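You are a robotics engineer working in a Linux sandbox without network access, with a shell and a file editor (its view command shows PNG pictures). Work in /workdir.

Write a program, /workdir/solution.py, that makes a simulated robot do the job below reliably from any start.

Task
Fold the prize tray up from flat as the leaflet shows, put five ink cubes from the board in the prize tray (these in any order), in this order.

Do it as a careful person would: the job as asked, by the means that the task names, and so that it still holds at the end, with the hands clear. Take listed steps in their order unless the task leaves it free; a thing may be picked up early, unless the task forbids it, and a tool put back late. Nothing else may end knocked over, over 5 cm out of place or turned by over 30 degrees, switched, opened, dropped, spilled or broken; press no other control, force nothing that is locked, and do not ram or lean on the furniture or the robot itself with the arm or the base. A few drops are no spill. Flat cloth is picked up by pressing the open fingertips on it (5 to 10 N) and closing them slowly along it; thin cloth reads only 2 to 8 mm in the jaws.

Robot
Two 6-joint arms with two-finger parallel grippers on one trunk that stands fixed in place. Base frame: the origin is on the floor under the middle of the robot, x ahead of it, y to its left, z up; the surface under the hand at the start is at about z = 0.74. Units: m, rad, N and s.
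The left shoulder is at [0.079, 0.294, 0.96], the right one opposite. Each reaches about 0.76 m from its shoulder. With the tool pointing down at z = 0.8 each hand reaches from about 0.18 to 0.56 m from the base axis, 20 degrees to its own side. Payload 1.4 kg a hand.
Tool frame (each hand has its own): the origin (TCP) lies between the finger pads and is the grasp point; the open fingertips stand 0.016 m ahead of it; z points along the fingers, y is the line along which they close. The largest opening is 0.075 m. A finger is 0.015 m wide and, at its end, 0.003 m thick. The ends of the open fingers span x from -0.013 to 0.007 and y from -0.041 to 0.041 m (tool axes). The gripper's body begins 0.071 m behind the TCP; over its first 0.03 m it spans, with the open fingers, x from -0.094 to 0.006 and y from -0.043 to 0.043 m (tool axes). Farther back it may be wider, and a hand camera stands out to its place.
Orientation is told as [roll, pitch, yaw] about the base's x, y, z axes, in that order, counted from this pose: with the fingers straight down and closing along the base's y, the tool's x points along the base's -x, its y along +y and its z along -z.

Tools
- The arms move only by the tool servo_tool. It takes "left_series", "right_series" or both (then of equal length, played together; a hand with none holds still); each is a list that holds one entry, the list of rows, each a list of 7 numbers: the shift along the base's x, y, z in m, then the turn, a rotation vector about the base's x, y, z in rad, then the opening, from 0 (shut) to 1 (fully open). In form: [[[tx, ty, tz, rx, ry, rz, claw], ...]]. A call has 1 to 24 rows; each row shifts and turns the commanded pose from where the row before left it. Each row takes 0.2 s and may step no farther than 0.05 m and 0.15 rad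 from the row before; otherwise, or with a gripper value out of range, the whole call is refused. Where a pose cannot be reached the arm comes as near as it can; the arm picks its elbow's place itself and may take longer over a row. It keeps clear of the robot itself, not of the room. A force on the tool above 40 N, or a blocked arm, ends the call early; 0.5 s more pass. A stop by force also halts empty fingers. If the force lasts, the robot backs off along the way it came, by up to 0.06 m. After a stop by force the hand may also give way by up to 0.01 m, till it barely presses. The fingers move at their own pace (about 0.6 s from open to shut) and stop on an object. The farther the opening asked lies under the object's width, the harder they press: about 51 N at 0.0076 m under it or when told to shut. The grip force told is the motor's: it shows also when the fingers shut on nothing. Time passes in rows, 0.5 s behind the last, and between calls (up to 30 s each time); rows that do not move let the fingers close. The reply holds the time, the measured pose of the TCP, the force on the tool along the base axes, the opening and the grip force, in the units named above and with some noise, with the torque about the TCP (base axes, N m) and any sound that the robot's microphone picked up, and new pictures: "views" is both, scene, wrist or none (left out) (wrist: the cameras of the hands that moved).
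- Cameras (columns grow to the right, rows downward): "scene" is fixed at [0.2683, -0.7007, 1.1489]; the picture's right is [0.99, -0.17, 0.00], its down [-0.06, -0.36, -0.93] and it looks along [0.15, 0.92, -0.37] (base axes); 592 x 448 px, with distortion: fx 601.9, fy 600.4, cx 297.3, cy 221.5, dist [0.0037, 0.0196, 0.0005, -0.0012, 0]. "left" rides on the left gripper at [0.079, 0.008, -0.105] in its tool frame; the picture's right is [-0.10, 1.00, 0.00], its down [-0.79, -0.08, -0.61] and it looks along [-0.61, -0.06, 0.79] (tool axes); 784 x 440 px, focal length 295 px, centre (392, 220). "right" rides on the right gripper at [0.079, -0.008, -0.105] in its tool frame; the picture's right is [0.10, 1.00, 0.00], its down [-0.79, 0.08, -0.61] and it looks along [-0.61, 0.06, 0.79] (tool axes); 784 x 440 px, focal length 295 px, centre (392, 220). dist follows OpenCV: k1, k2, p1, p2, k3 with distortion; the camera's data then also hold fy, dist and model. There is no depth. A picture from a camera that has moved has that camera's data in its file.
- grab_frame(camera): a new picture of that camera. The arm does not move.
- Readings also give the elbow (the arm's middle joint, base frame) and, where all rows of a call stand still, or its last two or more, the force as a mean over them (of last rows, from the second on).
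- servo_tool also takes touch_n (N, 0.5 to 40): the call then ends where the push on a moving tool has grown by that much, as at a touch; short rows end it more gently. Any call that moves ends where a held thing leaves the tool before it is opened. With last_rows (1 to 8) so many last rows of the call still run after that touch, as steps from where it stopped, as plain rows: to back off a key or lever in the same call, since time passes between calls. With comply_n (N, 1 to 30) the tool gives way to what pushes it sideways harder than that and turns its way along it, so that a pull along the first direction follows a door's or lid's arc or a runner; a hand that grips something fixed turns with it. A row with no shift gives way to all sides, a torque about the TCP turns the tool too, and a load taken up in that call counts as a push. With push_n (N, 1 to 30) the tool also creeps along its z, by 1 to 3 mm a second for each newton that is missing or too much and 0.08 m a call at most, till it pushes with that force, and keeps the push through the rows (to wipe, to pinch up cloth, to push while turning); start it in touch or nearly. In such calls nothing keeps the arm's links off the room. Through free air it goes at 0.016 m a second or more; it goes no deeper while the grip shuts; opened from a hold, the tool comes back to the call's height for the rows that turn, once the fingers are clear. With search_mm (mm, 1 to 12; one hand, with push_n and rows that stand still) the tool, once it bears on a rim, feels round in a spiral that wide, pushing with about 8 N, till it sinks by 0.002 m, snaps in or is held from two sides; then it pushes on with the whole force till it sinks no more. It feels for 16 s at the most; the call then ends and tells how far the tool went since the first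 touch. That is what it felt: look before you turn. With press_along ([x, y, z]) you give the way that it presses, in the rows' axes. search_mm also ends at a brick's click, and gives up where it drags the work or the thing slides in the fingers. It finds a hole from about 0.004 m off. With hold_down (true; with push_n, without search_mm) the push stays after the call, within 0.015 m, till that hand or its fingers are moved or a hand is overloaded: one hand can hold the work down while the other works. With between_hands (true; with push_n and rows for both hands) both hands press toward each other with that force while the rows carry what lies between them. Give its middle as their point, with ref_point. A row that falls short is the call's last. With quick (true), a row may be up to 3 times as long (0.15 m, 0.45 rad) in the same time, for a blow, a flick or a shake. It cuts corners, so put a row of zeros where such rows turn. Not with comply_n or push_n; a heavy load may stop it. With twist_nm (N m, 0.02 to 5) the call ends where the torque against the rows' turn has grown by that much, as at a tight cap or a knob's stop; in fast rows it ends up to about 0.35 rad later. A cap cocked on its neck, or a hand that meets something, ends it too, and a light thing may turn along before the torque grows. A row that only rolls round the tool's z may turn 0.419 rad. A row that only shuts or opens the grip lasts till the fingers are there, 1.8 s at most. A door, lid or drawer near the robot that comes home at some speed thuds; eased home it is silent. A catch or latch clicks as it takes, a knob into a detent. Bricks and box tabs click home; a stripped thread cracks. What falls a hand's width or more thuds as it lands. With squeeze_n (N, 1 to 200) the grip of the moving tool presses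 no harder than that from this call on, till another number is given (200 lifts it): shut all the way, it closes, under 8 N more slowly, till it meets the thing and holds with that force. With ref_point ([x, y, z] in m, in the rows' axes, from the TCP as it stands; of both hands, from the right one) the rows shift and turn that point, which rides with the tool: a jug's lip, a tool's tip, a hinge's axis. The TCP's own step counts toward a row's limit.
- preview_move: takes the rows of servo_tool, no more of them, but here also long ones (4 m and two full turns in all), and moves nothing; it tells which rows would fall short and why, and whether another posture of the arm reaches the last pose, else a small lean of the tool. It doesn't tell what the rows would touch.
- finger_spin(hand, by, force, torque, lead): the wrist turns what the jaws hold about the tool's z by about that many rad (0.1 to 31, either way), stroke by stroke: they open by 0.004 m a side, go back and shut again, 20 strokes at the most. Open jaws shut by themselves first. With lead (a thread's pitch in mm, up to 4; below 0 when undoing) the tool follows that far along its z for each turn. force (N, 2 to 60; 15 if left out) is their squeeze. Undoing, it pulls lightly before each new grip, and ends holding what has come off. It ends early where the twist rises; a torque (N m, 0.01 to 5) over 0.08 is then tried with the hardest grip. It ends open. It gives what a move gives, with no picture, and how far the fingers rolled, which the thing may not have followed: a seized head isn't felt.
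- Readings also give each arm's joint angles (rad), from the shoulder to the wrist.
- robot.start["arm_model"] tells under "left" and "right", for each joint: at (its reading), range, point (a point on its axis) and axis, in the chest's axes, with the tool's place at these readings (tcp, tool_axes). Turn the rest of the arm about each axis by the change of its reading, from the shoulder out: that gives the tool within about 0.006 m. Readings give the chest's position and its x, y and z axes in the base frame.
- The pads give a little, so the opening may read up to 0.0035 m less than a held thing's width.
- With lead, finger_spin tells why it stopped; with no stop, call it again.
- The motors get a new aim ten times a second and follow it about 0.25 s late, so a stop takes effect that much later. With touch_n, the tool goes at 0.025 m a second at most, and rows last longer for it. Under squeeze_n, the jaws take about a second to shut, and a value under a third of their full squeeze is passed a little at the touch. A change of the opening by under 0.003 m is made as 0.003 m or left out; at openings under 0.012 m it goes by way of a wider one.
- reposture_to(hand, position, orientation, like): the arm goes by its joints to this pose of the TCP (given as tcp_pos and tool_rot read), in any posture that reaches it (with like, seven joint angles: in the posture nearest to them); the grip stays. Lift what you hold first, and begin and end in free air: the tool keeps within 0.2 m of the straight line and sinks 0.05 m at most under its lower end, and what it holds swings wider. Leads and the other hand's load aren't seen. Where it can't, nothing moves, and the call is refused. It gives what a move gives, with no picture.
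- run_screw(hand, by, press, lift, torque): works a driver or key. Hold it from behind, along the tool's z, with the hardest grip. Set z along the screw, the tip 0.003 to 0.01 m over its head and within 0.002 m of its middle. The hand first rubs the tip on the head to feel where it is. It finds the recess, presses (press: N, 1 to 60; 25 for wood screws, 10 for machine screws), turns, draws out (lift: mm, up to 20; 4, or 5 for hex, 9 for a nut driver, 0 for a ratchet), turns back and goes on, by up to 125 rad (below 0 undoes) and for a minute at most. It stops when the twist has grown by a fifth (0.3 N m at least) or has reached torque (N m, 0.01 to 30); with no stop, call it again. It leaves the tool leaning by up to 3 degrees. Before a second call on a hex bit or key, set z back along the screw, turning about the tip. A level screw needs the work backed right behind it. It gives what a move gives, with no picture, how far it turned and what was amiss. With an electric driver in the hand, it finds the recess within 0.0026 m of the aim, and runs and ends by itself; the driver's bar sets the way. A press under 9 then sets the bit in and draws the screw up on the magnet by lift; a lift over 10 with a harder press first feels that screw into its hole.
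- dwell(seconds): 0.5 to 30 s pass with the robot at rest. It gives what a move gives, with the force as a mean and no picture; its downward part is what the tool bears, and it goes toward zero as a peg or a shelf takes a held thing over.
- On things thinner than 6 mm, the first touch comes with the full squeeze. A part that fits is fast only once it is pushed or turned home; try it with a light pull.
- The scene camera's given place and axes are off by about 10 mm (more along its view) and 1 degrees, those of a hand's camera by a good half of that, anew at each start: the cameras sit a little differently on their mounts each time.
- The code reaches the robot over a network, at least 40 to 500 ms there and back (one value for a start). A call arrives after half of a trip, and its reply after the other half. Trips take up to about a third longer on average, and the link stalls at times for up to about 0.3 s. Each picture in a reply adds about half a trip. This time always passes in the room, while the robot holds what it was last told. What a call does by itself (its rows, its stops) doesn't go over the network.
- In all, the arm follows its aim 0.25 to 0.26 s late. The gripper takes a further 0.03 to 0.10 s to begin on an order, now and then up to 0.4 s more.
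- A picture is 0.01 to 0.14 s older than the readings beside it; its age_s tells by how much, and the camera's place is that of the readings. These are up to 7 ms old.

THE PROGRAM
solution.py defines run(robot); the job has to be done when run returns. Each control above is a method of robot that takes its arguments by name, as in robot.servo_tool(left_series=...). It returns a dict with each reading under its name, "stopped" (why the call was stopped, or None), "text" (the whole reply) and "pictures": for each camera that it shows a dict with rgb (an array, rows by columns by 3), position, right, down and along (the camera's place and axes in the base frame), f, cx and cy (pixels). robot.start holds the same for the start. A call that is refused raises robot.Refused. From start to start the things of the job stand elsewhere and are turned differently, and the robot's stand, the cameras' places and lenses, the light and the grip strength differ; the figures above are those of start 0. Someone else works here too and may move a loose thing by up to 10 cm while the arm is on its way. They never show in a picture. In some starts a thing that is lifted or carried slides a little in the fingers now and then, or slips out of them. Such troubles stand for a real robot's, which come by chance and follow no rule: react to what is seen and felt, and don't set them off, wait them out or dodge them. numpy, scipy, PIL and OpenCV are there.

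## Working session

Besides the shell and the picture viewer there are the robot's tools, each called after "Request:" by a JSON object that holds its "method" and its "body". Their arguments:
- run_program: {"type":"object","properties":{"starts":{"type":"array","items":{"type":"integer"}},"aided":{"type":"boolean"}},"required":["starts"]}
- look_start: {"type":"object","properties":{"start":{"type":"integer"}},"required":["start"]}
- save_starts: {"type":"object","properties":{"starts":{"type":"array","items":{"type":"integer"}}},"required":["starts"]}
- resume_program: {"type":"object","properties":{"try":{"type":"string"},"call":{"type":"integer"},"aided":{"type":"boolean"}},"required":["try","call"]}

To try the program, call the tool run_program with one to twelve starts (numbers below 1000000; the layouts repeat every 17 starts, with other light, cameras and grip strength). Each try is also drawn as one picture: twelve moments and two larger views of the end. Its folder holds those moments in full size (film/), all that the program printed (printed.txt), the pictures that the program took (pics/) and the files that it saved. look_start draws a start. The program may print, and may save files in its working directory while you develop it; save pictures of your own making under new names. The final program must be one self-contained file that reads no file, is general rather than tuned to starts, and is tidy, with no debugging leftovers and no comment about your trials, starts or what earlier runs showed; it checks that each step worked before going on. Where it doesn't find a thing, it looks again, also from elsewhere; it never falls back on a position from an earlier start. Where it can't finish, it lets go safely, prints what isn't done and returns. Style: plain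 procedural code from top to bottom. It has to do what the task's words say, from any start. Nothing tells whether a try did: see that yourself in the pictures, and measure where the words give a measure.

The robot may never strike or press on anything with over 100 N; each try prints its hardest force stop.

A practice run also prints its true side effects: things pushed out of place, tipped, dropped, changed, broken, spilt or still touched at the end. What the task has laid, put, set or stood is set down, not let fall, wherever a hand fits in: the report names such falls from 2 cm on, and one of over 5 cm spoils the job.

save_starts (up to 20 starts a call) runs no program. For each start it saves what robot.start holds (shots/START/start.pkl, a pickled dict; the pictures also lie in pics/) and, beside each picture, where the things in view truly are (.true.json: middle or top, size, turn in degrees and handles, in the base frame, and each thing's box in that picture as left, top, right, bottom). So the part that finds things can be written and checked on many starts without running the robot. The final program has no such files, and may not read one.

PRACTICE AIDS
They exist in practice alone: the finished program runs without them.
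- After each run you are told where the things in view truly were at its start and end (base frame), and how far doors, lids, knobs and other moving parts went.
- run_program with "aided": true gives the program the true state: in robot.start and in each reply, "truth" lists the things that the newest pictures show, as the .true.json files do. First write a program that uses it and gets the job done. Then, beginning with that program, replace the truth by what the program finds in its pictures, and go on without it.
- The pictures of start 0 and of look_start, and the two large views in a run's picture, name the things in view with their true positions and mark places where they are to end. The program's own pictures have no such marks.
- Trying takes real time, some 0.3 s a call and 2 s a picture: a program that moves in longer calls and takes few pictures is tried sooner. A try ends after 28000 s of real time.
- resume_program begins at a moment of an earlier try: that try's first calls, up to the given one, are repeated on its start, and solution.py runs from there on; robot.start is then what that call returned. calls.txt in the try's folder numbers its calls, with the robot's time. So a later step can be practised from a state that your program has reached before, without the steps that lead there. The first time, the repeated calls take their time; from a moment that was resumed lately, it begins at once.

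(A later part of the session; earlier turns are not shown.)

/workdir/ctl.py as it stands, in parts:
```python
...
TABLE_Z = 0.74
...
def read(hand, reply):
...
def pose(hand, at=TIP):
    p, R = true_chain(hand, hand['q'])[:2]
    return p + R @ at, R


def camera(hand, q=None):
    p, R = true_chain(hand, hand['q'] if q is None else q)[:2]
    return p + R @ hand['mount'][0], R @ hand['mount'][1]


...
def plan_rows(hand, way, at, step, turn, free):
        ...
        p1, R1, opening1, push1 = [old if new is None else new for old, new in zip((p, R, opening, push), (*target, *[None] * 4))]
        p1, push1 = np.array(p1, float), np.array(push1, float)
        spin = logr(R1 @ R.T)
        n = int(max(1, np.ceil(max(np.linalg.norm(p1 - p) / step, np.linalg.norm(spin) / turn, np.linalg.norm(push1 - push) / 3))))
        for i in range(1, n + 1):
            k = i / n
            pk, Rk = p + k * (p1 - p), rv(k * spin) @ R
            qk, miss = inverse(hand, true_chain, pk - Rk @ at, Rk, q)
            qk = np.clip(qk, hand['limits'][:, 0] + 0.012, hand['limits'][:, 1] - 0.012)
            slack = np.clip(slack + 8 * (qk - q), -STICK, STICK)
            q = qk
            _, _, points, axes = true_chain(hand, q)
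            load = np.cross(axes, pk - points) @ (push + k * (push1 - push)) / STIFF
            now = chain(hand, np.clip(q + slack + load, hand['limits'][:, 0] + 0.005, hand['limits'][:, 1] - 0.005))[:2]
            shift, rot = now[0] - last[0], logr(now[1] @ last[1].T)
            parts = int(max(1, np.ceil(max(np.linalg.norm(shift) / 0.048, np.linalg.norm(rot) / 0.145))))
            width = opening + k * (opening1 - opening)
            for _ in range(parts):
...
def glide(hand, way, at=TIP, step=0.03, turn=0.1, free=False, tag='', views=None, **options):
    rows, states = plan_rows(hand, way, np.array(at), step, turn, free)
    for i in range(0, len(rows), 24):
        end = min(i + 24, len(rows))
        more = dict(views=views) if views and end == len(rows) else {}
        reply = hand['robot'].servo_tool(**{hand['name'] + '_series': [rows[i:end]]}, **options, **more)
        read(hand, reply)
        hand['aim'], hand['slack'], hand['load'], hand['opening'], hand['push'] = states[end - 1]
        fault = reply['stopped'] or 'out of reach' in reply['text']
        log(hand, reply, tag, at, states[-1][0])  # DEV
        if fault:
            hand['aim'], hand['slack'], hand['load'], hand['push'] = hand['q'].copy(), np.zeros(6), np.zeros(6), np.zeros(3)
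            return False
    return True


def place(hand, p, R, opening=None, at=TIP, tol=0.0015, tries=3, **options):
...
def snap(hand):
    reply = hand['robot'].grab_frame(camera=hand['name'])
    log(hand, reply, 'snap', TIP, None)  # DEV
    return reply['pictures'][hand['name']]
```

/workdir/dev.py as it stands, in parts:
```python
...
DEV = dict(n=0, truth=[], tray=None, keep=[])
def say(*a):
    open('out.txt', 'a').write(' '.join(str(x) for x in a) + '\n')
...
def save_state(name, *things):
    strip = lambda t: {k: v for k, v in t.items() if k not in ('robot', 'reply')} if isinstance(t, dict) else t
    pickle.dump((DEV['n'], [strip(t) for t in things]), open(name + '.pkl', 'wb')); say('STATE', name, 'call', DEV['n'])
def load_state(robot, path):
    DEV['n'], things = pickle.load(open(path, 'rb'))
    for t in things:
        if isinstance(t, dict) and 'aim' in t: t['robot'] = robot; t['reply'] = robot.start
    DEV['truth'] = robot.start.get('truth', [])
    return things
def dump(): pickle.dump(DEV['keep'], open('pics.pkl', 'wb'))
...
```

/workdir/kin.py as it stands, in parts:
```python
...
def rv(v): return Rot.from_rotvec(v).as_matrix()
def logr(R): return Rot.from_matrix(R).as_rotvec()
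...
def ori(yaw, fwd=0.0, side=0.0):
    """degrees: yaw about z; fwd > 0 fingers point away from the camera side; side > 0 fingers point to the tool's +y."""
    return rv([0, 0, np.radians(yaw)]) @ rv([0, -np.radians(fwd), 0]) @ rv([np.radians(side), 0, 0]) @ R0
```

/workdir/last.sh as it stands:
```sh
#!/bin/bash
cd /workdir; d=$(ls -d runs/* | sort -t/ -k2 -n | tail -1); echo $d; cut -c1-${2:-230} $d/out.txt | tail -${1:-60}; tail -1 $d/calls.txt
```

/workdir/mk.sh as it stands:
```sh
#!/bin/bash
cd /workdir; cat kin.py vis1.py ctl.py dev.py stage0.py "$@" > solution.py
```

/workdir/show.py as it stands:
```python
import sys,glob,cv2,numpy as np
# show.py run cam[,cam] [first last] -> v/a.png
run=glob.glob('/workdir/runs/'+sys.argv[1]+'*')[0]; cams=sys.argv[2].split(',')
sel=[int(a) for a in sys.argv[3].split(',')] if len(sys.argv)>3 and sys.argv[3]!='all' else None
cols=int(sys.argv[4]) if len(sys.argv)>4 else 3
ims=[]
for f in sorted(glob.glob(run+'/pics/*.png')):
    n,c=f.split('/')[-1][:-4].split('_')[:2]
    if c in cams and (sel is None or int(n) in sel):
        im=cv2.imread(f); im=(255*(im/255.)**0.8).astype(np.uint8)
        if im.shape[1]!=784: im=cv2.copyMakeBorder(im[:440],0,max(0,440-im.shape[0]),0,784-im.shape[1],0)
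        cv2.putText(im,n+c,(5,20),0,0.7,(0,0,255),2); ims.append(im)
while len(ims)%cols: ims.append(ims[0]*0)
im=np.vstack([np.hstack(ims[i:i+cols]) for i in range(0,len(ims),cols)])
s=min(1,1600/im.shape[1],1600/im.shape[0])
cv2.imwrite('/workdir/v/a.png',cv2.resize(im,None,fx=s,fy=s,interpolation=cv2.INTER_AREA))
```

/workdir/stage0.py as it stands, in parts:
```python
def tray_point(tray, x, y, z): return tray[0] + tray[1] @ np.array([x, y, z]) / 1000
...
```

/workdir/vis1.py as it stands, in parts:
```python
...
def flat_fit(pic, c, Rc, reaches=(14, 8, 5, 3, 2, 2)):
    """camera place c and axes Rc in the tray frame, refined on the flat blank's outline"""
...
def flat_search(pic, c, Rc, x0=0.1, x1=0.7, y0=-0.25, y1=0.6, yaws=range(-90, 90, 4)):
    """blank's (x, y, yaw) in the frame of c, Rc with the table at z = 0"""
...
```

Request:
{"method": "resume_program", "body": {"try": "006_start3", "call": 28, "aided": true}}

```text
start 3: the program ran to its end; ended at 79 s after 16 calls; force stops 0; side effects: none; picture: runs/007_start3/film.png
truly, at the start (base frame, m): prize tray middle [0.371, 0.154, 0.741], turned 85.0 degrees; ink cube middle [0.402, -0.154, 0.76], turned 73.0 degrees; prize tray inside top [0.367, 0.154, 0.742], turned 85.0 degrees; ink cube middle [0.308, -0.213, 0.76], turned 74.0 degrees; ink cube middle [0.324, -0.137, 0.76], turned 80.0 degrees; ink cube middle [0.238, -0.158, 0.76], turned 82.0 degrees; ink cube middle [0.386, -0.23, 0.76], turned 81.0 degrees; prize tray left back ear middle [0.276, 0.041, 0.741], turned to 0.0 degrees (shut 90.0, open 0.0); board middle [0.316, -0.175, 0.745], turned 78.0 degrees; prize tray left outer wall middle [0.36, 0.036, 0.741], turned to 0.0 degrees (shut 90.0,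 open 0.0); prize tray left wall top middle [0.358, 0.012, 0.741], turned to 0.0 degrees (shut 90.0, open 0.0); prize tray left inner wall middle [0.356, -0.012, 0.741], turned to 0.0 degrees (shut 90.0, open 0.0); prize tray back wall middle [0.286, 0.162, 0.741], turned to 0.0 degrees (shut 90.0, open 0.0); leaf-stamped t-shirt middle [0.398, -0.406, 0.77], its own corners (two of the hem, then the upper outer ends) [[0.417, -0.358, 0.742], [0.412, -0.423, 0.741], [0.415, -0.49, 0.741], [0.359, -0.344, 0.741]], the middle of its top edge [0.387, -0.459, 0.767], 21% lying open; prize tray left front ear middle [0.443, 0.026, 0.741], turned to 0.0 degrees (shut 90.0, open 0.0); prize tray front wall middle [0.456, 0.146, 0.741], turned to 0.0 degrees (shut 90.0, open 0.0)
truly, at the end (base frame, m): prize tray middle [0.359, 0.154, 0.741], turned 84.0 degrees; ink cube middle [0.402, -0.154, 0.76], turned 73.0 degrees; prize tray inside top [0.355, 0.155, 0.742], turned 84.0 degrees; ink cube middle [0.308, -0.213, 0.76], turned 74.0 degrees; ink cube middle [0.324, -0.137, 0.76], turned 80.0 degrees; ink cube middle [0.238, -0.158, 0.76], turned 82.0 degrees; ink cube middle [0.386, -0.23, 0.76], turned 81.0 degrees; prize tray back wall middle [0.274, 0.163, 0.741], turned to 0.0 degrees (shut 90.0, open 0.0); prize tray left back ear middle [0.263, 0.042, 0.741], turned to 0.0 degrees (shut 90.0, open 0.0); prize tray left outer wall middle [0.347, 0.037, 0.741], turned to 0.0 degrees (shut 90.0, open 0.0); prize tray right back ear middle [0.288, 0.283, 0.741], turned to 0.1 degrees (shut 90.0, open 0.0); prize tray right outer wall middle [0.371, 0.272, 0.741], turned to 0.1 degrees (shut 90.0, open 0.0); prize tray front wall middle [0.444, 0.146, 0.741], turned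 to 0.0 degrees (shut 90.0, open 0.0); prize tray left wall top middle [0.345, 0.013, 0.741], turned to -0.0 degrees (shut 90.0, open 0.0); prize tray right wall top middle [0.373, 0.296, 0.741], turned to -0.0 degrees (shut 90.0, open 0.0); prize tray left inner wall middle [0.342, -0.011, 0.741], turned to -0.0 degrees (shut 90.0, open 0.0)
truly, parts that move: prize tray left back ear turns from 90 (shut) to 0 (open) degrees: 0 at the start, 0 to 0 on the way, 0 at the end; prize tray left outer wall turns from 90 (shut) to 0 (open) degrees: 0 at the start, 0 to 0 on the way, 0 at the end; prize tray left wall top turns from 90 (shut) to 0 (open) degrees: 0 at the start, 0 to 0 on the way, -0 at the end; prize tray left inner wall turns from 90 (shut) to 0 (open) degrees: 0 at the start, 0 to 0 on the way, -0 at the end; prize tray back wall turns from 90 (shut) to 0 (open) degrees: 0 at the start, 0 to 10.5 on the way, 0 at the end; prize tray left front ear turns from 90 (shut) to 0 (open) degrees: 0 at the start, 0 to 0 on the way, 0 at the end; prize tray front wall turns from 90 (shut) to 0 (open) degrees: 0 at the start, 0 to 0 on the way, 0 at the end; prize tray right outer wall turns from 90 (shut) to 0 (open) degrees: 0 at the start, 0 to 0.1 on the way, 0.1 at the end
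```

```bash
cd /workdir; ./last.sh
```

```text
runs/007_start3
32 press l at -48.4,-1.3,1.8 e -3.4,-1.3,-0.2 r0.7 F -0.4,0.9,16.3 w67.5  | [371, 154, 741] 85.0 t0 
33 close l at -49.2,-1.5,1.8 e -1.2,-1.5,-0.2 r0.8 F 1.4,0.7,9.6 w55.8  | [367, 154, 741] 85.0 t0 
34 arc5 l at -54.2,-0.4,1.8 e -2.7,-0.4,-0.2 r0.6 F -2.6,-0.1,12.2 w55.8  | [367, 154, 741] 85.0 t0 bw:5 
35 arc10 l at -54.1,-0.7,1.8 e -2.6,-0.7,-0.2 r0.6 F -2.6,0.8,13.1 w55.5  | [367, 154, 741] 85.0 t0 bw:10 
36 arc20 l at -50.7,-0.7,1.2 e 0.8,-0.7,-0.8 r0.6 F -2.0,0.3,10.4 w45.0  | [365, 154, 741] 85.0 t0 
37 arc30 l at -50.6,-1.1,0.8 e 0.9,-1.1,-1.2 r0.6 F -1.7,0.7,10.7 w42.0  | [365, 154, 741] 85.0 t0 
38 arc45 l at -51.6,-1.2,1.0 e -0.1,-1.2,-1.0 r0.4 F -1.9,0.3,11.4 w38.7  | [364, 154, 741] 85.0 t0 
39 arc60 l at -53.2,-1.3,1.1 e -1.7,-1.3,-0.9 r0.5 F -3.6,-0.5,10.9 w32.4  | [363, 154, 741] 85.0 t0 
40 arc75 l at -54.6,-1.4,0.8 e -3.1,-1.4,-1.2 r1.0 F -2.9,0.3,10.2 w22.8  | [361, 154, 741] 84.0 t0 
41 arc90 l at -56.6,-1.9,0.7 e -5.1,-1.9,-1.3 r1.2 F -1.7,-0.4,11.4 w12.9  | [360, 154, 741] 84.0 t0 
42 unload l at -51.1,-0.5,7.9 e 0.4,-0.5,-0.1 r0.5 F -0.5,-0.7,-1.9 w11.1  | [359, 154, 741] 84.0 t0 
43 open l at -30.5,-1.6,8.0 e 1.0,-1.6,-0.0 r0.4 F 2.2,-0.7,-1.0 w69.9  | [359, 154, 741] 84.0 t0 
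44 up l at -62.9,-2.0,95.5 e 1.6,-0.3,-0.9 r0.6 F -0.7,0.2,-3.7 w69.9  | [359, 154, 741] 84.0 t0 
44 79.2 s servo_tool
```

```bash
cd /workdir; cat >> stage0.py <<'E'
def relocate_flat(hand, tray):
    pic = snap(hand)
    cw, Rw = camera(hand); c0, T = tray
    c, Rc = T.T @ (cw - c0), T.T @ Rw
    s, x, y, yaw = flat_search(pic, c, Rc, -0.04, 0.04, -0.04, 0.04, range(-12, 13, 3))
    Y = rv([0, 0, np.radians(yaw)]); c, Rc = Y.T @ (c - [x, y, 0]), Y.T @ Rc
    c, Rc, n, med, cov = flat_fit(pic, c, Rc)
    T = rv([0, 0, logr(Rw @ Rc.T)[2]]); tip = c + Rc @ (Rw.T @ (pose(hand)[0] - cw)); c0 = pose(hand)[0] - T @ tip
    say('reloc', n, (c0 * 1000).round(1), np.degrees(logr(Rw @ Rc.T)).round(1))
    c0[2] = TABLE_Z
    DEV['tray'] = (c0, T)
    return c0, T
def truth_tray():
    t = [t for t in DEV['truth'] if t['name'] == 'prize tray'][0]
    DEV['tray'] = (np.array(t['centre'][:2] + [0.74]), rv([0, 0, np.radians((t['yaw'] + 180) % 180) - np.pi / 2]))
    return DEV['tray']
def angle(name):
    return [t['now'] for t in DEV['truth'] if t['name'] == 'prize tray ' + name][0]
E
cat > e1.py <<'E'
def run(robot):
    L, R, tray = load_state(robot, '/workdir/runs/006_start3/cal.pkl'); DEV['tray'] = tray
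    pin = lambda w: np.array([0, w / 2, 0.016])
    for sq, push, turn, fwd, s0 in ((6, 12, 0.12, 0, 2), (10, 16, 0.12, 0, 3), (10, 16, 0.05, 0, 3), (14, 20, 0.1, 0, 3), (10, 16, 0.1, 25, 3)):
        say('variant', sq, push, turn, fwd, s0)
        c, T = tray
        W = lambda x, y, z: tray_point(tray, x, y, z)
        O = lambda s: T @ rv([0, -np.radians(s), 0]) @ ori(-90, fwd, 0)
        pin = lambda w: np.array([0.006 if fwd > 0 else 0, w / 2, 0.016])
        w = 0.074
        place(L, W(-39, 0, 40), O(s0), w, pin(w), views='wrist')
        glide(L, [(W(-39, 0, 2),), (None, None, None, [0, 0, -push])], pin(w), step=0.005)
        glide(L, [(W(-42, 0, 2), None, 0.052), (), ()], pin(w), tag='close', squeeze_n=sq)
        x = -107.3 + L['width'] * 1000
        w = L['width']
        glide(L, [(W(x, 0, 2), O(-20), w - 0.02)], pin(w), turn=turn, tag='arc', views='both')
        if angle('back wall') > 15: break
        glide(L, [(pose(L)[0] + [0, 0, 0.01], None, None, [0, 0, 0])])
        glide(L, [(W(-30, 0, 70), O(0), 0.07), ()], free=True)
        tray = relocate_flat(L, tray)
    save_state('up', L, R, tray)
    dump()
E
./mk.sh e1.py
```

```text
(no output)
```

Request:
{"method": "resume_program", "body": {"try": "006_start3", "call": 28, "aided": true}}

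```text
start 3: the program ran to its end; ended at 128 s after 43 calls; force stops 0; side effects: none; picture: runs/008_start3/film.png
truly, at the start (base frame, m): prize tray middle [0.371, 0.154, 0.741], turned 85.0 degrees; ink cube middle [0.402, -0.154, 0.76], turned 73.0 degrees; prize tray inside top [0.367, 0.154, 0.742], turned 85.0 degrees; ink cube middle [0.308, -0.213, 0.76], turned 74.0 degrees; ink cube middle [0.324, -0.137, 0.76], turned 80.0 degrees; ink cube middle [0.238, -0.158, 0.76], turned 82.0 degrees; ink cube middle [0.386, -0.23, 0.76], turned 81.0 degrees; prize tray left back ear middle [0.276, 0.041, 0.741], turned to 0.0 degrees (shut 90.0, open 0.0); board middle [0.316, -0.175, 0.745], turned 78.0 degrees; prize tray left outer wall middle [0.36, 0.036, 0.741], turned to 0.0 degrees (shut 90.0, open 0.0); prize tray left wall top middle [0.358, 0.012, 0.741], turned to 0.0 degrees (shut 90.0, open 0.0); prize tray left inner wall middle [0.356, -0.012, 0.741], turned to 0.0 degrees (shut 90.0, open 0.0); prize tray back wall middle [0.286, 0.162, 0.741], turned to 0.0 degrees (shut 90.0, open 0.0); leaf-stamped t-shirt middle [0.398, -0.406, 0.77], its own corners (two of the hem, then the upper outer ends) [[0.417, -0.358, 0.742], [0.412, -0.423, 0.741], [0.415, -0.49, 0.741], [0.359, -0.344, 0.741]], the middle of its top edge [0.387, -0.459, 0.767], 21% lying open; prize tray left front ear middle [0.443, 0.026, 0.741], turned to 0.0 degrees (shut 90.0, open 0.0); prize tray front wall middle [0.456, 0.146, 0.741], turned to 0.0 degrees (shut 90.0, open 0.0)
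truly, at the end (base frame, m): prize tray middle [0.337, 0.156, 0.741], turned 84.0 degrees; ink cube middle [0.402, -0.154, 0.76], turned 73.0 degrees; prize tray inside top [0.333, 0.156, 0.742], turned 84.0 degrees; ink cube middle [0.308, -0.213, 0.76], turned 74.0 degrees; ink cube middle [0.324, -0.137, 0.76], turned 80.0 degrees; ink cube middle [0.238, -0.158, 0.76], turned 82.0 degrees; ink cube middle [0.386, -0.23, 0.76], turned 81.0 degrees; prize tray back wall middle [0.253, 0.165, 0.746], turned to 11.9 degrees (shut 90.0, open 0.0); prize tray right outer wall middle [0.35, 0.273, 0.741], turned to 0.3 degrees (shut 90.0, open 0.0); prize tray front wall middle [0.422, 0.146, 0.741], turned to 0.1 degrees (shut 90.0, open 0.0); prize tray right back ear middle [0.267, 0.285, 0.745], turned to 0.0 degrees (shut 90.0, open 0.0); prize tray left outer wall middle [0.324, 0.038, 0.741], turned to 0.3 degrees (shut 90.0, open 0.0); prize tray right wall top middle [0.353, 0.297, 0.741], turned to -0.0 degrees (shut 90.0, open 0.0); prize tray left back ear middle [0.241, 0.044, 0.745], turned to 0.0 degrees (shut 90.0, open 0.0); prize tray left wall top middle [0.322, 0.014, 0.741], turned to 0.0 degrees (shut 90.0, open 0.0); prize tray right front ear middle [0.434, 0.267, 0.741], turned to 0.1 degrees (shut 90.0, open 0.0)
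truly, parts that move: prize tray left back ear turns from 90 (shut) to 0 (open) degrees: 0 at the start, 0 to 0 on the way, 0 at the end; prize tray left outer wall turns from 90 (shut) to 0 (open) degrees: 0 at the start, 0 to 0.3 on the way, 0.3 at the end; prize tray left wall top turns from 90 (shut) to 0 (open) degrees: 0 at the start, 0 to 0 on the way, 0 at the end; prize tray left inner wall turns from 90 (shut) to 0 (open) degrees: 0 at the start, 0 to 0 on the way, 0 at the end; prize tray back wall turns from 90 (shut) to 0 (open) degrees: 0 at the start, 0 to 12 on the way, 11.9 at the end; prize tray left front ear turns from 90 (shut) to 0 (open) degrees: 0 at the start, 0 to 0.1 on the way, 0.1 at the end; prize tray front wall turns from 90 (shut) to 0 (open) degrees: 0 at the start, 0 to 0.1 on the way, 0.1 at the end; prize tray right back ear turns from 90 (shut) to 0 (open) degrees: 0 at the start, 0 to 0 on the way, 0 at the end
```

```bash
cd /workdir; ./last.sh
```

```text
runs/008_start3
variant 6 12 0.12 0 2
33 close l at -44.1,0.0,1.8 e -2.1,0.0,-0.2 r0.8 F 1.0,-0.4,9.5 w61.2  | [366, 154, 741] 85.0 t0 
34 arc l at -45.0,0.4,-0.1 e 1.1,0.4,-2.1 r0.4 F 0.6,-0.8,8.0 w43.5  | [363, 154, 741] 85.0 t0 
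reloc 130 [363.8 154.3 739.7] [ 0.4 -0.1 -5.3]
variant 10 16 0.12 0 3
41 close l at -49.9,0.2,1.7 e -7.9,0.2,-0.3 r1.4 F 2.6,0.6,16.8 w58.2  | [360, 154, 741] 85.0 t0 
42 arc l at -51.5,-0.1,-1.2 e -2.4,-0.1,-3.2 r1.1 F 1.1,-0.3,9.0 w37.2  | [356, 154, 741] 84.0 t0 
reloc 132 [356.7 154.5 739.4] [ 0.4 -0.3 -5.6]
variant 10 16 0.05 0 3
49 close l at -48.0,0.5,2.0 e -6.0,0.5,-0.0 r1.5 F 3.5,-0.9,17.8 w58.8  | [352, 155, 741] 84.0 t0 
50 arc l at -50.3,0.5,-1.3 e -1.8,0.5,-3.3 r1.1 F -0.8,-0.4,10.9 w37.5  | [349, 154, 741] 84.0 t0 bw:1 
reloc 132 [350.3 155.  739.8] [ 0.5 -0.1 -5.8]
variant 14 20 0.1 0 3
58 close l at -47.9,-0.7,1.6 e -5.9,-0.7,-0.4 r1.9 F 1.5,-0.1,20.0 w61.2  | [342, 155, 741] 84.0 t0 bw:1 
59 arc l at -50.6,-1.1,0.6 e -4.6,-1.1,-1.4 r1.7 F 0.5,0.1,17.4 w54.6  | [342, 155, 741] 84.0 t0 bw:10 
reloc 114 [341.4 159.1 742.6] [ 0.6  0.8 -5.8]
variant 10 16 0.1 25 3
67 close l at -48.1,5.4,2.2 e -6.0,5.4,0.2 r2.6 F 2.2,1.4,18.1 w57.9  | [333, 156, 741] 84.0 t0 bw:10 
68 arc l at -58.0,5.3,-1.3 e -8.6,5.3,-3.3 r2.0 F -2.8,-1.5,13.0 w39.9  | [338, 156, 745] 84.0 t4 bw:12 
reloc 118 [337.5 160.5 743.5] [ 0.4  0.5 -6.1]
STATE up call 71
71 127.5 s grab_frame
```

```bash
cd /workdir; cat > e1.py <<'E'
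def run(robot):
    L, R, tray = load_state(robot, '/workdir/runs/008_start3/up.pkl'); DEV['tray'] = tray
    c, T = tray
    c[1] -= 0.004
    W = lambda x, y, z: tray_point(tray, x, y, z)
    glide(L, [(W(-60, 100, 120),)], free=True)
    Rr = T @ ori(80, 25)
    place(R, W(10, -75, 40), Rr, 0.05, tol=0.003)
    glide(R, [(W(10, -75, 2),), (None, None, None, [0, 0, -12])], step=0.01, tag='pin', views='both')
    at = np.array([0.006, 0, 0.016])
    Rl = T @ ori(-90, 20, 40)
    place(L, W(-125, 70, 40), Rl, 0.0, at, tol=0.003)
    place(L, W(-125, 70, 4), Rl, 0.0, at, tol=0.002, views='both', tag='low')
    for x, z in ((-100, 3), (-90, 6), (-85, 12), (-75, 22), (-62, 30), (-50, 30), (-40, 22)):
        glide(L, [(W(x, 70, z),)], at, step=0.005, tag='push%d' % x, views='both' if x in (-85, -50) else None)
        glide(L, [(W(x - 25, 70, z),), ()], at, step=0.005, tag='  back')
    glide(L, [(W(-100, 70, 80),)], at, tag='up', views='both')
    robot.dwell(seconds=20); DEV['n'] += 1
    glide(L, [()], tag='later')
    save_state('up', L, R, tray)
    dump()
E
./mk.sh e1.py
```

```text
(no output)
```

Request:
{"method": "resume_program", "body": {"try": "008_start3", "call": 71, "aided": true}}

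```text
start 3: the program ran to its end; ended at 196 s after 22 calls; force stops 4, the hardest at 40 N; side effects: none; picture: runs/009_start3/film.png
truly, at the start (base frame, m): prize tray middle [0.371, 0.154, 0.741], turned 85.0 degrees; ink cube middle [0.402, -0.154, 0.76], turned 73.0 degrees; prize tray inside top [0.367, 0.154, 0.742], turned 85.0 degrees; ink cube middle [0.308, -0.213, 0.76], turned 74.0 degrees; ink cube middle [0.324, -0.137, 0.76], turned 80.0 degrees; ink cube middle [0.238, -0.158, 0.76], turned 82.0 degrees; ink cube middle [0.386, -0.23, 0.76], turned 81.0 degrees; prize tray left back ear middle [0.276, 0.041, 0.741], turned to 0.0 degrees (shut 90.0, open 0.0); board middle [0.316, -0.175, 0.745], turned 78.0 degrees; prize tray left outer wall middle [0.36, 0.036, 0.741], turned to 0.0 degrees (shut 90.0, open 0.0); prize tray left wall top middle [0.358, 0.012, 0.741], turned to 0.0 degrees (shut 90.0, open 0.0); prize tray left inner wall middle [0.356, -0.012, 0.741], turned to 0.0 degrees (shut 90.0, open 0.0); prize tray back wall middle [0.286, 0.162, 0.741], turned to 0.0 degrees (shut 90.0, open 0.0); leaf-stamped t-shirt middle [0.398, -0.406, 0.77], its own corners (two of the hem, then the upper outer ends) [[0.417, -0.358, 0.742], [0.412, -0.423, 0.741], [0.415, -0.49, 0.741], [0.359, -0.344, 0.741]], the middle of its top edge [0.387, -0.459, 0.767], 21% lying open; prize tray left front ear middle [0.443, 0.026, 0.741], turned to 0.0 degrees (shut 90.0, open 0.0); prize tray front wall middle [0.456, 0.146, 0.741], turned to 0.0 degrees (shut 90.0, open 0.0)
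truly, at the end (base frame, m): prize tray middle [0.361, 0.151, 0.741], turned 75.0 degrees; prize tray inside top [0.357, 0.152, 0.742], turned 75.0 degrees; ink cube middle [0.308, -0.213, 0.76], turned 74.0 degrees; ink cube middle [0.324, -0.137, 0.76], turned 80.0 degrees; ink cube middle [0.238, -0.158, 0.76], turned 82.0 degrees; ink cube middle [0.386, -0.23, 0.76], turned 81.0 degrees; prize tray left outer wall middle [0.331, 0.037, 0.742], turned to 3.5 degrees (shut 90.0, open 0.0); prize tray back wall middle [0.278, 0.173, 0.745], turned to 10.7 degrees (shut 90.0, open 0.0); prize tray left wall top middle [0.325, 0.014, 0.744], turned to 0.7 degrees (shut 90.0, open 0.0); prize tray left inner wall middle [0.319, -0.01, 0.746], turned to 0.5 degrees (shut 90.0, open 0.0); prize tray left front ear middle [0.412, 0.013, 0.743], turned to 3.4 degrees (shut 90.0, open 0.0); prize tray left back ear middle [0.25, 0.055, 0.746], turned to 3.1 degrees (shut 90.0, open 0.0); prize tray right back ear middle [0.31, 0.289, 0.745], turned to -0.6 degrees (shut 90.0, open 0.0); prize tray right outer wall middle [0.39, 0.265, 0.741], turned to 0.3 degrees (shut 90.0, open 0.0); prize tray front wall middle [0.444, 0.13, 0.741], turned to 0.1 degrees (shut 90.0, open 0.0); prize tray right wall top middle [0.397, 0.289, 0.741], turned to -0.4 degrees (shut 90.0, open 0.0)
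truly, parts that move: prize tray left back ear turns from 90 (shut) to 0 (open) degrees: 0 at the start, 0 to 3.1 on the way, 3.1 at the end; prize tray left outer wall turns from 90 (shut) to 0 (open) degrees: 0 at the start, 0 to 3.5 on the way, 3.5 at the end; prize tray left wall top turns from 90 (shut) to 0 (open) degrees: 0 at the start, 0 to 0.7 on the way, 0.7 at the end; prize tray left inner wall turns from 90 (shut) to 0 (open) degrees: 0 at the start, 0 to 0.5 on the way, 0.5 at the end; prize tray back wall turns from 90 (shut) to 0 (open) degrees: 0 at the start, 0 to 12 on the way, 10.7 at the end; prize tray left front ear turns from 90 (shut) to 0 (open) degrees: 0 at the start, 0 to 3.4 on the way, 3.4 at the end; prize tray front wall turns from 90 (shut) to 0 (open) degrees: 0 at the start, 0 to 0.1 on the way, 0.1 at the end; prize tray right back ear turns from 90 (shut) to 0 (open) degrees: 0 at the start, -0.6 to 0 on the way, -0.6 at the end
```

```bash
cd /workdir; ./last.sh; python3 show.py 009 left,scene all 4
```

```text
runs/009_start3
74 pin r at 9.7,-75.9,3.3 e -0.3,-0.9,1.3 r0.5 F 0.2,-0.1,16.4 w50.1  | [337, 156, 741] 84.0 t0 bw:12 
75  l at -100.9,81.4,68.9 e -50.9,61.8,-67.3 r25.6 F 2.7,0.7,0.8 w36.0  left hand out of reach, approached as far as the arm can: row 5 (row 5: the arm would meet the robot's body; short by 0.006 m and 0.035 rad) | [337, 156, 741]
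76 low l at -37.4,44.4,77.4 e 305.3,-171.1,179.2 r64.6 F 2.9,-0.7,2.7 w0.0  left hand out of reach, approached as far as the arm can: row 5 (row 5: joint 3 at its end (1 is at the shoulder); short by 0.024 m and 0.07 rad) | [337, 
77 push-100 l at -31.1,44.5,0.2 e 270.8,-107.5,126.1 r52.7 F 7.7,-5.2,30.5 w0.0  left hand out of reach, approached as far as the arm can: row 15 (row 15: the arm would meet the robot's body; short by 0.011 m and 0.017 rad) | [337
78   back l at -31.1,44.6,0.1 e 332.8,-175.6,97.3 r67.3 F 0.0,-2.1,10.2 w0.0 stopped in row 6 (left hand): the force on the tool passed its limit at 40 N (the readings are from after the stop); the commanded pose is now the measur
79 push-90 l at -30.5,44.1,0.1 e 166.3,-73.4,115.6 r34.6 F 4.6,-4.3,31.1 w0.0  left hand out of reach, approached as far as the arm can: row 4 (row 4: the arm would meet the robot's body; short by 0.008 m and 0.035 rad) | [338, 15
80   back l at -30.9,44.0,-1.4 e 328.0,-178.9,95.4 r67.0 F 5.5,-6.7,37.3 w0.0  left hand out of reach, approached as far as the arm can: row 4 (row 4: the arm would meet the robot's body; short by 0.009 m and 0.035 rad) | [338, 15
81 push-85 l at -28.4,42.6,0.5 e 106.6,-50.0,92.4 r23.5 F -0.7,-3.9,21.4 w0.0  left hand out of reach, approached as far as the arm can: row 4 (row 4: joint 3, 4 at its end (1 is at the shoulder); short by 0.004 m and 0.017 rad) |
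82   back l at -31.0,44.1,-0.4 e 331.1,-174.8,97.8 r67.3 F 6.1,-6.7,37.0 w0.0  left hand out of reach, approached as far as the arm can: row 5 (row 5: the arm would meet the robot's body; short by 0.007 m and 0.017 rad) | [338, 15
83 push-75 l at -25.7,44.5,0.2 e 9.0,-10.3,12.1 r2.1 F 0.9,-0.4,8.2 w0.0 stopped in row 12 (left hand): the force on the tool passed its limit at 40 N (the readings are from after the stop); the commanded pose is now the measured 
84   back l at -25.9,43.6,0.6 e 330.3,-150.3,110.5 r64.6 F 9.6,-3.6,23.2 w0.0  left hand out of reach, approached as far as the arm can: row 5 (row 5: the arm would meet the robot's body; short by 0.005 m and 0.017 rad) | [338, 15
85 push-62 l at -0.0,49.8,37.6 e -10.0,2.9,-14.7 r3.9 F 2.6,-2.5,-0.5 w0.0  | [338, 156, 741] 84.0 t0 bw:12 
86   back l at -0.5,49.6,37.1 e 373.8,-149.7,141.5 r75.6 F 5.8,-1.7,6.1 w0.0  left hand out of reach, approached as far as the arm can: row 2 (row 2: joint 3, 4 at its end (1 is at the shoulder); short by 0.006 m and 0.0 rad) | [3
87 push-50 l at -24.1,60.3,0.4 e 83.7,-27.0,79.5 r18.2 F -3.5,-0.4,-5.1 w0.0 stopped in row 9 (left hand): the force on the tool passed its limit at 40 N (the readings are from after the stop); the commanded pose is now the measur
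88   back l at -14.2,48.8,15.0 e -13.1,4.8,-17.7 r5.2 F 2.4,-0.2,5.9 w0.0  | [338, 156, 741] 84.0 t0 bw:12 
89 push-40 l at -23.5,53.9,-0.4 e 84.0,-34.0,79.4 r18.1 F -1.8,-0.4,-2.7 w0.0 stopped in row 5 (left hand): the force on the tool passed its limit at 40 N (the readings are from after the stop); the commanded pose is now the measu
90   back l at -25.8,54.8,0.3 e -16.7,1.6,-16.3 r5.6 F 10.2,-6.1,27.0 w0.0  | [336, 158, 741] 84.0 t0 bw:12 lfe:1 low:1 
91 up l at -15.5,32.3,25.3 e -14.7,7.1,-18.0 r5.3 F 4.8,0.2,6.2 w0.0  | [361, 151, 741] 75.0 t0 bw:11 lbe:3 lfe:3 low:4 lwt:1 rbe:-1 
93 later l at -18.1,26.6,24.8 e -15.8,7.0,-20.1 r5.7 F 2.6,-1.1,5.0 w0.0  | [361, 151, 741] 75.0 t0 bw:11 lbe:3 lfe:3 low:4 lwt:1 rbe:-1 
STATE up call 93
93 196.1 s servo_tool
```

View /workdir/v/a.png

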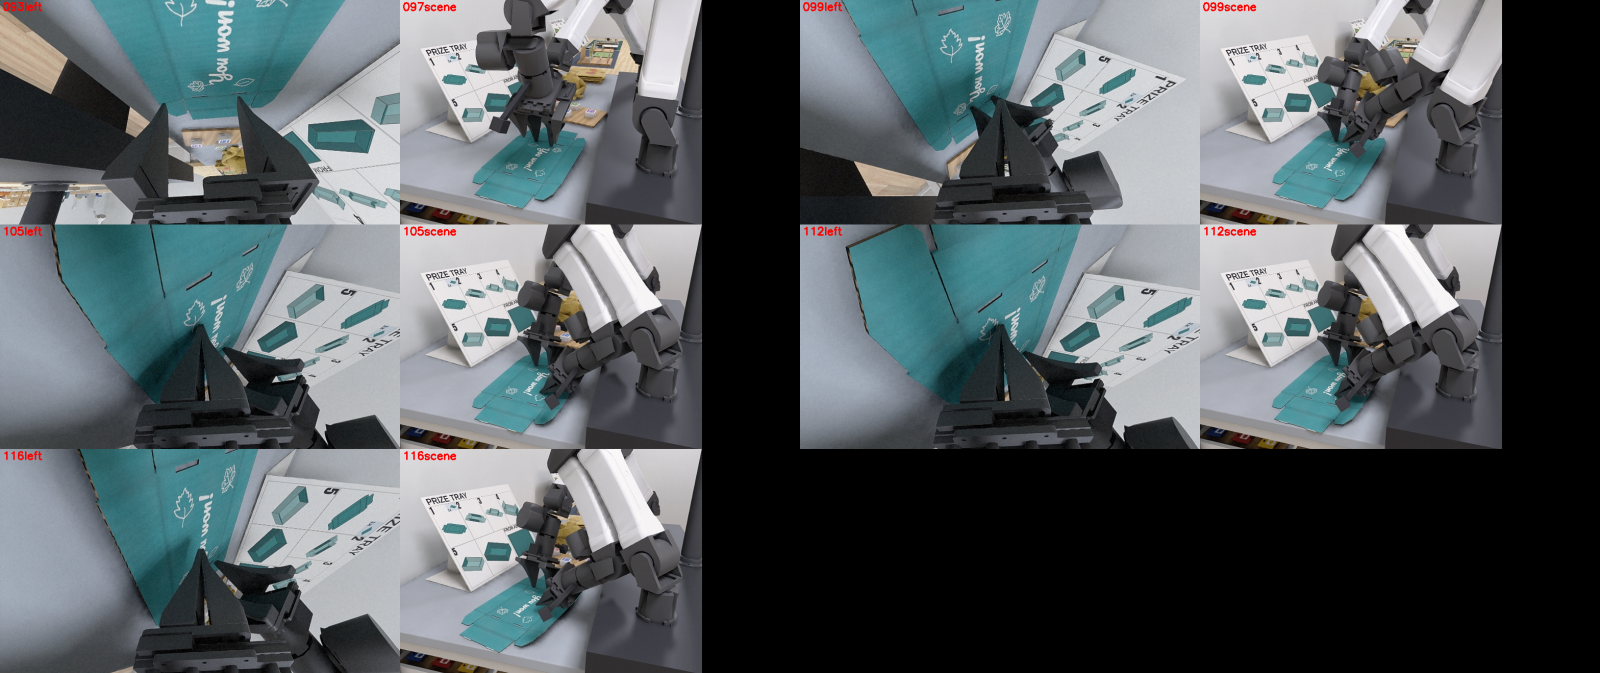

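```bash
cd /workdir; python3 - <<'E'
s=open('ctl.py').read()
s=s.replace("""            qk = np.clip(qk, hand['limits'][:, 0] + 0.012, hand['limits'][:, 1] - 0.012)
""","""            if miss > 1e-3 or np.abs(qk - q).max() > 0.8 or (qk < hand['limits'][:, 0] - 0.02).any() or (qk > hand['limits'][:, 1] + 0.02).any():
                raise ValueError('the %s hand cannot reach %s %s' % (hand['name'], pk.round(3), qk.round(2)))
            qk = np.clip(qk, hand['limits'][:, 0] + 0.012, hand['limits'][:, 1] - 0.012)
""")
s=s.replace("""            return False
    return True
""","""            if not hand.get('lenient'): raise ValueError('fault')
            return False
    return True
""")
open('ctl.py','w').write(s)
E
cat >> dev.py <<'E'
def run(robot):
    try:
        exp(robot)
    except ValueError as e:
        import traceback
        say('ABORT', e, [f.lineno for f in traceback.extract_tb(e.__traceback__)])
    dump()
E
cat > e1.py <<'E'
def exp(robot):
    L, R, tray = load_state(robot, '/workdir/runs/008_start3/up.pkl'); DEV['tray'] = tray
    c, T = tray
    c[1] -= 0.004; c[0] -= 0.003
    W = lambda x, y, z: tray_point(tray, x, y, z)
    O = lambda s: T @ rv([0, -np.radians(s), 0]) @ ori(-90, 0, 0)
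    pin = lambda w: np.array([0, w / 2, 0.016])
    w = 0.074; x = -42
    place(L, W(x, 0, 40), O(0), w, pin(w), views='both')
    glide(L, [(W(x, 0, 2),), (None, None, None, [0, 0, -10])], pin(w), step=0.005, tag='press')
    def at_angle(th, x, s, extra=0):
        t = np.radians(th); ex, ez = -63.3 - 44 * np.cos(t), 44 * np.sin(t)
        return ((x - ex) * np.cos(np.radians(s)) + ez * np.sin(np.radians(s))) / 1000 - extra
    def to(x, s, w, tag, **k):
        p0 = pose(L, pin(L['opening']))[0]
        R1 = O(-s); p1 = W(x, 0, 2) - R1 @ pin(w)
        glide(L, [(p1, R1, w), ()], np.zeros(3), turn=0.05, step=0.002, tag=tag, **k)
    to(x, 0, 0.063, 'close', squeeze_n=200)
    for th, x, s in ((20, -44, 7), (30, -46, 13), (45, -48, 18), (60, -50, 18), (75, -52, 18), (90, -54, 18), (100, -54, 25), (115, -54, 35), (130, -54, 45)):
        w = at_angle(th, x, s) if th < 90 else 0.010
        if th == 90: w = at_angle(90, x, 0) ; s = 0
        if th > 90: s = th - 90; w = 0.009 * np.cos(np.radians(s)) + 0.002
        to(x, s, w, 'th%d' % th, views='both' if th in (45, 90, 130) else None)
        if th >= 45: to(x, s, w + 0.015, '   back'); 
    glide(L, [(pose(L)[0] + T @ [0.005, 0, 0.005], None, None, [0, 0, 0])], tag='unload')
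    glide(L, [(pose(L)[0] - pose(L)[1][:, 2] * 0.06,)], tag='out', views='both')
    robot.dwell(seconds=20); DEV['n'] += 1
    glide(L, [()], tag='later')
    save_state('up', L, R, tray)
E
./mk.sh e1.py
```

```text
(no output)
```

Request:
{"method": "resume_program", "body": {"try": "008_start3", "call": 71, "aided": true}}

```text
start 3: the program ran to its end; ended at 168 s after 21 calls; force stops 0; side effects: none; picture: runs/010_start3/film.png
truly, at the start (base frame, m): prize tray middle [0.371, 0.154, 0.741], turned 85.0 degrees; ink cube middle [0.402, -0.154, 0.76], turned 73.0 degrees; prize tray inside top [0.367, 0.154, 0.742], turned 85.0 degrees; ink cube middle [0.308, -0.213, 0.76], turned 74.0 degrees; ink cube middle [0.324, -0.137, 0.76], turned 80.0 degrees; ink cube middle [0.238, -0.158, 0.76], turned 82.0 degrees; ink cube middle [0.386, -0.23, 0.76], turned 81.0 degrees; prize tray left back ear middle [0.276, 0.041, 0.741], turned to 0.0 degrees (shut 90.0, open 0.0); board middle [0.316, -0.175, 0.745], turned 78.0 degrees; prize tray left outer wall middle [0.36, 0.036, 0.741], turned to 0.0 degrees (shut 90.0, open 0.0); prize tray left wall top middle [0.358, 0.012, 0.741], turned to 0.0 degrees (shut 90.0, open 0.0); prize tray left inner wall middle [0.356, -0.012, 0.741], turned to 0.0 degrees (shut 90.0, open 0.0); prize tray back wall middle [0.286, 0.162, 0.741], turned to 0.0 degrees (shut 90.0, open 0.0); leaf-stamped t-shirt middle [0.398, -0.406, 0.77], its own corners (two of the hem, then the upper outer ends) [[0.417, -0.358, 0.742], [0.412, -0.423, 0.741], [0.415, -0.49, 0.741], [0.359, -0.344, 0.741]], the middle of its top edge [0.387, -0.459, 0.767], 21% lying open; prize tray left front ear middle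 [0.443, 0.026, 0.741], turned to 0.0 degrees (shut 90.0, open 0.0); prize tray front wall middle [0.456, 0.146, 0.741], turned to 0.0 degrees (shut 90.0, open 0.0)
truly, at the end (base frame, m): prize tray middle [0.318, 0.157, 0.741], turned 82.0 degrees; ink cube middle [0.402, -0.154, 0.76], turned 73.0 degrees; prize tray inside top [0.314, 0.158, 0.742], turned 82.0 degrees; ink cube middle [0.308, -0.213, 0.76], turned 74.0 degrees; ink cube middle [0.324, -0.137, 0.76], turned 80.0 degrees; ink cube middle [0.238, -0.158, 0.76], turned 82.0 degrees; ink cube middle [0.386, -0.23, 0.76], turned 81.0 degrees; prize tray back wall middle [0.233, 0.169, 0.745], turned to 10.4 degrees (shut 90.0, open 0.0); prize tray left back ear middle [0.218, 0.049, 0.745], turned to 0.0 degrees (shut 90.0, open 0.0); prize tray left outer wall middle [0.301, 0.041, 0.741], turned to 0.0 degrees (shut 90.0, open 0.0); prize tray right back ear middle [0.251, 0.289, 0.745], turned to 0.0 degrees (shut 90.0, open 0.0); prize tray right outer wall middle [0.334, 0.274, 0.741], turned to 0.3 degrees (shut 90.0, open 0.0); prize tray front wall middle [0.402, 0.146, 0.741], turned to 0.0 degrees (shut 90.0, open 0.0); prize tray left wall top middle [0.298, 0.017, 0.741], turned to 0.0 degrees (shut 90.0, open 0.0); prize tray right wall top middle [0.337, 0.298, 0.741], turned to -0.0 degrees (shut 90.0, open 0.0); prize tray left inner wall middle [0.294, -0.007, 0.741], turned to -0.0 degrees (shut 90.0, open 0.0)
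truly, parts that move: prize tray left back ear turns from 90 (shut) to 0 (open) degrees: 0 at the start, 0 to 0 on the way, 0 at the end; prize tray left outer wall turns from 90 (shut) to 0 (open) degrees: 0 at the start, 0 to 0.3 on the way, 0 at the end; prize tray left wall top turns from 90 (shut) to 0 (open) degrees: 0 at the start, 0 to 0 on the way, 0 at the end; prize tray left inner wall turns from 90 (shut) to 0 (open) degrees: 0 at the start, 0 to 0 on the way, -0 at the end; prize tray back wall turns from 90 (shut) to 0 (open) degrees: 0 at the start, 0 to 11.9 on the way, 10.4 at the end; prize tray left front ear turns from 90 (shut) to 0 (open) degrees: 0 at the start, 0 to 0 on the way, 0 at the end; prize tray front wall turns from 90 (shut) to 0 (open) degrees: 0 at the start, 0 to 0.1 on the way, 0 at the end; prize tray right outer wall turns from 90 (shut) to 0 (open) degrees: 0.3 at the start, 0.2 to 0.3 on the way, 0.3 at the end
```

```bash
cd /workdir; ./last.sh; python3 show.py 010 left,scene all 4
```

```text
runs/010_start3
74 press l at -45.8,0.4,1.6 e -3.8,0.4,-0.4 r0.5 F -0.5,0.7,12.4 w72.9  | [337, 156, 741] 84.0 t0 bw:12 
75 close l at -78.1,0.7,18.1 e -4.5,0.7,0.1 r0.9 F -4.7,-0.2,11.9 w62.7  | [336, 156, 741] 84.0 t0 bw:12 
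76 th20 l at -75.6,0.7,21.6 e -2.8,0.6,-0.0 r0.5 F -3.8,-0.5,10.1 w62.7  | [336, 156, 741] 84.0 t0 bw:12 
77 th30 l at -72.1,1.0,24.7 e -1.0,1.0,0.4 r0.4 F -3.8,-0.1,8.3 w59.4  | [336, 156, 741] 84.0 t0 bw:12 
78 th45 l at -68.7,0.8,26.0 e -0.1,0.8,0.4 r0.7 F -3.4,0.8,8.7 w53.1  | [334, 156, 741] 84.0 t0 bw:12 
79    back l at -76.1,-0.5,28.2 e -0.4,-0.5,0.4 r0.6 F 3.1,-0.5,6.1 w68.1  | [334, 156, 741] 84.0 t0 bw:12 
80 th60 l at -70.8,0.2,24.9 e -4.2,0.2,0.7 r1.0 F -3.4,-1.1,9.1 w45.3  | [330, 156, 741] 83.0 t0 bw:12 
81    back l at -77.6,-0.8,27.2 e -3.8,-0.8,0.7 r1.3 F 3.2,-2.3,7.1 w60.0  | [330, 156, 741] 83.0 t0 bw:12 
82 th75 l at -70.2,-0.2,22.8 e -6.6,-0.2,0.1 r1.7 F -2.6,-0.6,9.0 w34.2  | [325, 156, 741] 83.0 t0 bw:12 
83    back l at -77.5,-1.4,25.7 e -6.8,-1.4,0.8 r1.9 F 2.6,-2.0,6.7 w49.2  | [325, 156, 741] 83.0 t0 bw:12 
84 th90 l at -72.4,-0.3,18.2 e -13.8,-0.3,0.2 r3.2 F 0.7,-1.6,7.2 w8.4  | [319, 157, 741] 82.0 t0 bw:12 
85    back l at -75.4,-0.1,18.4 e -9.2,-0.1,0.4 r2.1 F 1.6,-1.2,8.4 w24.0  | [320, 158, 741] 82.0 t0 bw:4 
86 th100 l at -67.1,-0.0,18.8 e -10.5,-0.0,0.1 r2.8 F -2.2,-1.2,9.0 w10.8  | [319, 157, 741] 82.0 t0 bw:10 
87    back l at -74.2,-1.0,20.4 e -10.2,-1.0,0.5 r2.4 F 2.8,-0.9,7.8 w26.1  | [320, 157, 741] 82.0 t0 bw:10 
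88 th115 l at -63.3,0.0,18.9 e -11.5,0.0,0.2 r2.8 F -2.8,0.1,8.3 w9.9  | [318, 158, 741] 82.0 t0 bw:10 
89    back l at -69.7,-0.7,22.0 e -11.1,-0.7,0.2 r3.1 F 3.2,-2.5,4.4 w24.3  | [318, 158, 741] 82.0 t0 bw:10 
90 th130 l at -59.8,0.3,16.7 e -12.7,0.3,-0.5 r3.3 F -5.3,0.0,6.0 w8.7  | [317, 158, 741] 82.0 t0 bw:10 
91    back l at -65.0,-0.5,21.9 e -12.1,-0.5,-0.0 r3.6 F 4.2,-1.7,3.5 w23.1  | [317, 158, 741] 82.0 t0 bw:10 
92 unload l at -73.1,-2.6,16.3 e -2.1,-1.9,1.0 r1.2 F 1.9,0.5,-1.4 w23.4  | [318, 157, 741] 82.0 t0 bw:10 
ABORT the left hand cannot reach [0.301 0.158 0.802] [ 0.51  0.97  1.3   1.62  1.33 -1.37] [347, 426, 280, 261]
92 167.7 s servo_tool
```

```bash
cd /workdir; cat > e1.py <<'E'
def exp(robot):
    L, R, tray = load_state(robot, '/workdir/runs/008_start3/up.pkl'); DEV['tray'] = tray
    c, T = tray
    c[1] -= 0.004
    W = lambda x, y, z: tray_point(tray, x, y, z)
    O = lambda s: T @ rv([0, -np.radians(s), 0]) @ ori(-90, 0, 0)
    pin = lambda w: np.array([0, w / 2, 0.016])
    w = 0.074; x = -38
    place(L, W(x, 0, 40), O(0), w, pin(w), views='both')
    place(L, W(x, 0, 10), O(0), w, pin(w))
    glide(L, [(W(x, 0, 2),), (None, None, None, [0, 0, -10])], pin(w), step=0.005, tag='press')
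    def to(x, s, w, tag, **k):
        R1 = O(-s); p1 = W(x, 0, 2) - R1 @ pin(w)
        glide(L, [(p1, R1, w), ()], np.zeros(3), turn=0.05, step=0.002, tag=tag, **k)
    to(x - 5, 0, 0.058, 'close', squeeze_n=200, views='both')
    for x, s, w in ((-44, 6, 54), (-46, 12, 48), (-48, 15, 42), (-50, 15, 34), (-52, 10, 24), (-54, 0, 12), (-56, 10, 7), (-56, 20, 5), (-56, 30, 4)):
        to(x, s, w / 1000, 'w%d' % w, views='both' if w in (48, 12, 4) else None)
        if w <= 34: to(x, s, w / 1000 + 0.015, '   back'); 
    glide(L, [(pose(L)[0] + T @ [0.005, 0, 0.005], None, None, [0, 0, 0])], tag='unload')
    glide(L, [(pose(L)[0] - pose(L)[1][:, 2] * 0.06,)], tag='out', views='both')
    robot.dwell(seconds=20); DEV['n'] += 1
    glide(L, [()], tag='later')
    save_state('up', L, R, tray)
E
./mk.sh e1.py
```

```text
(no output)
```

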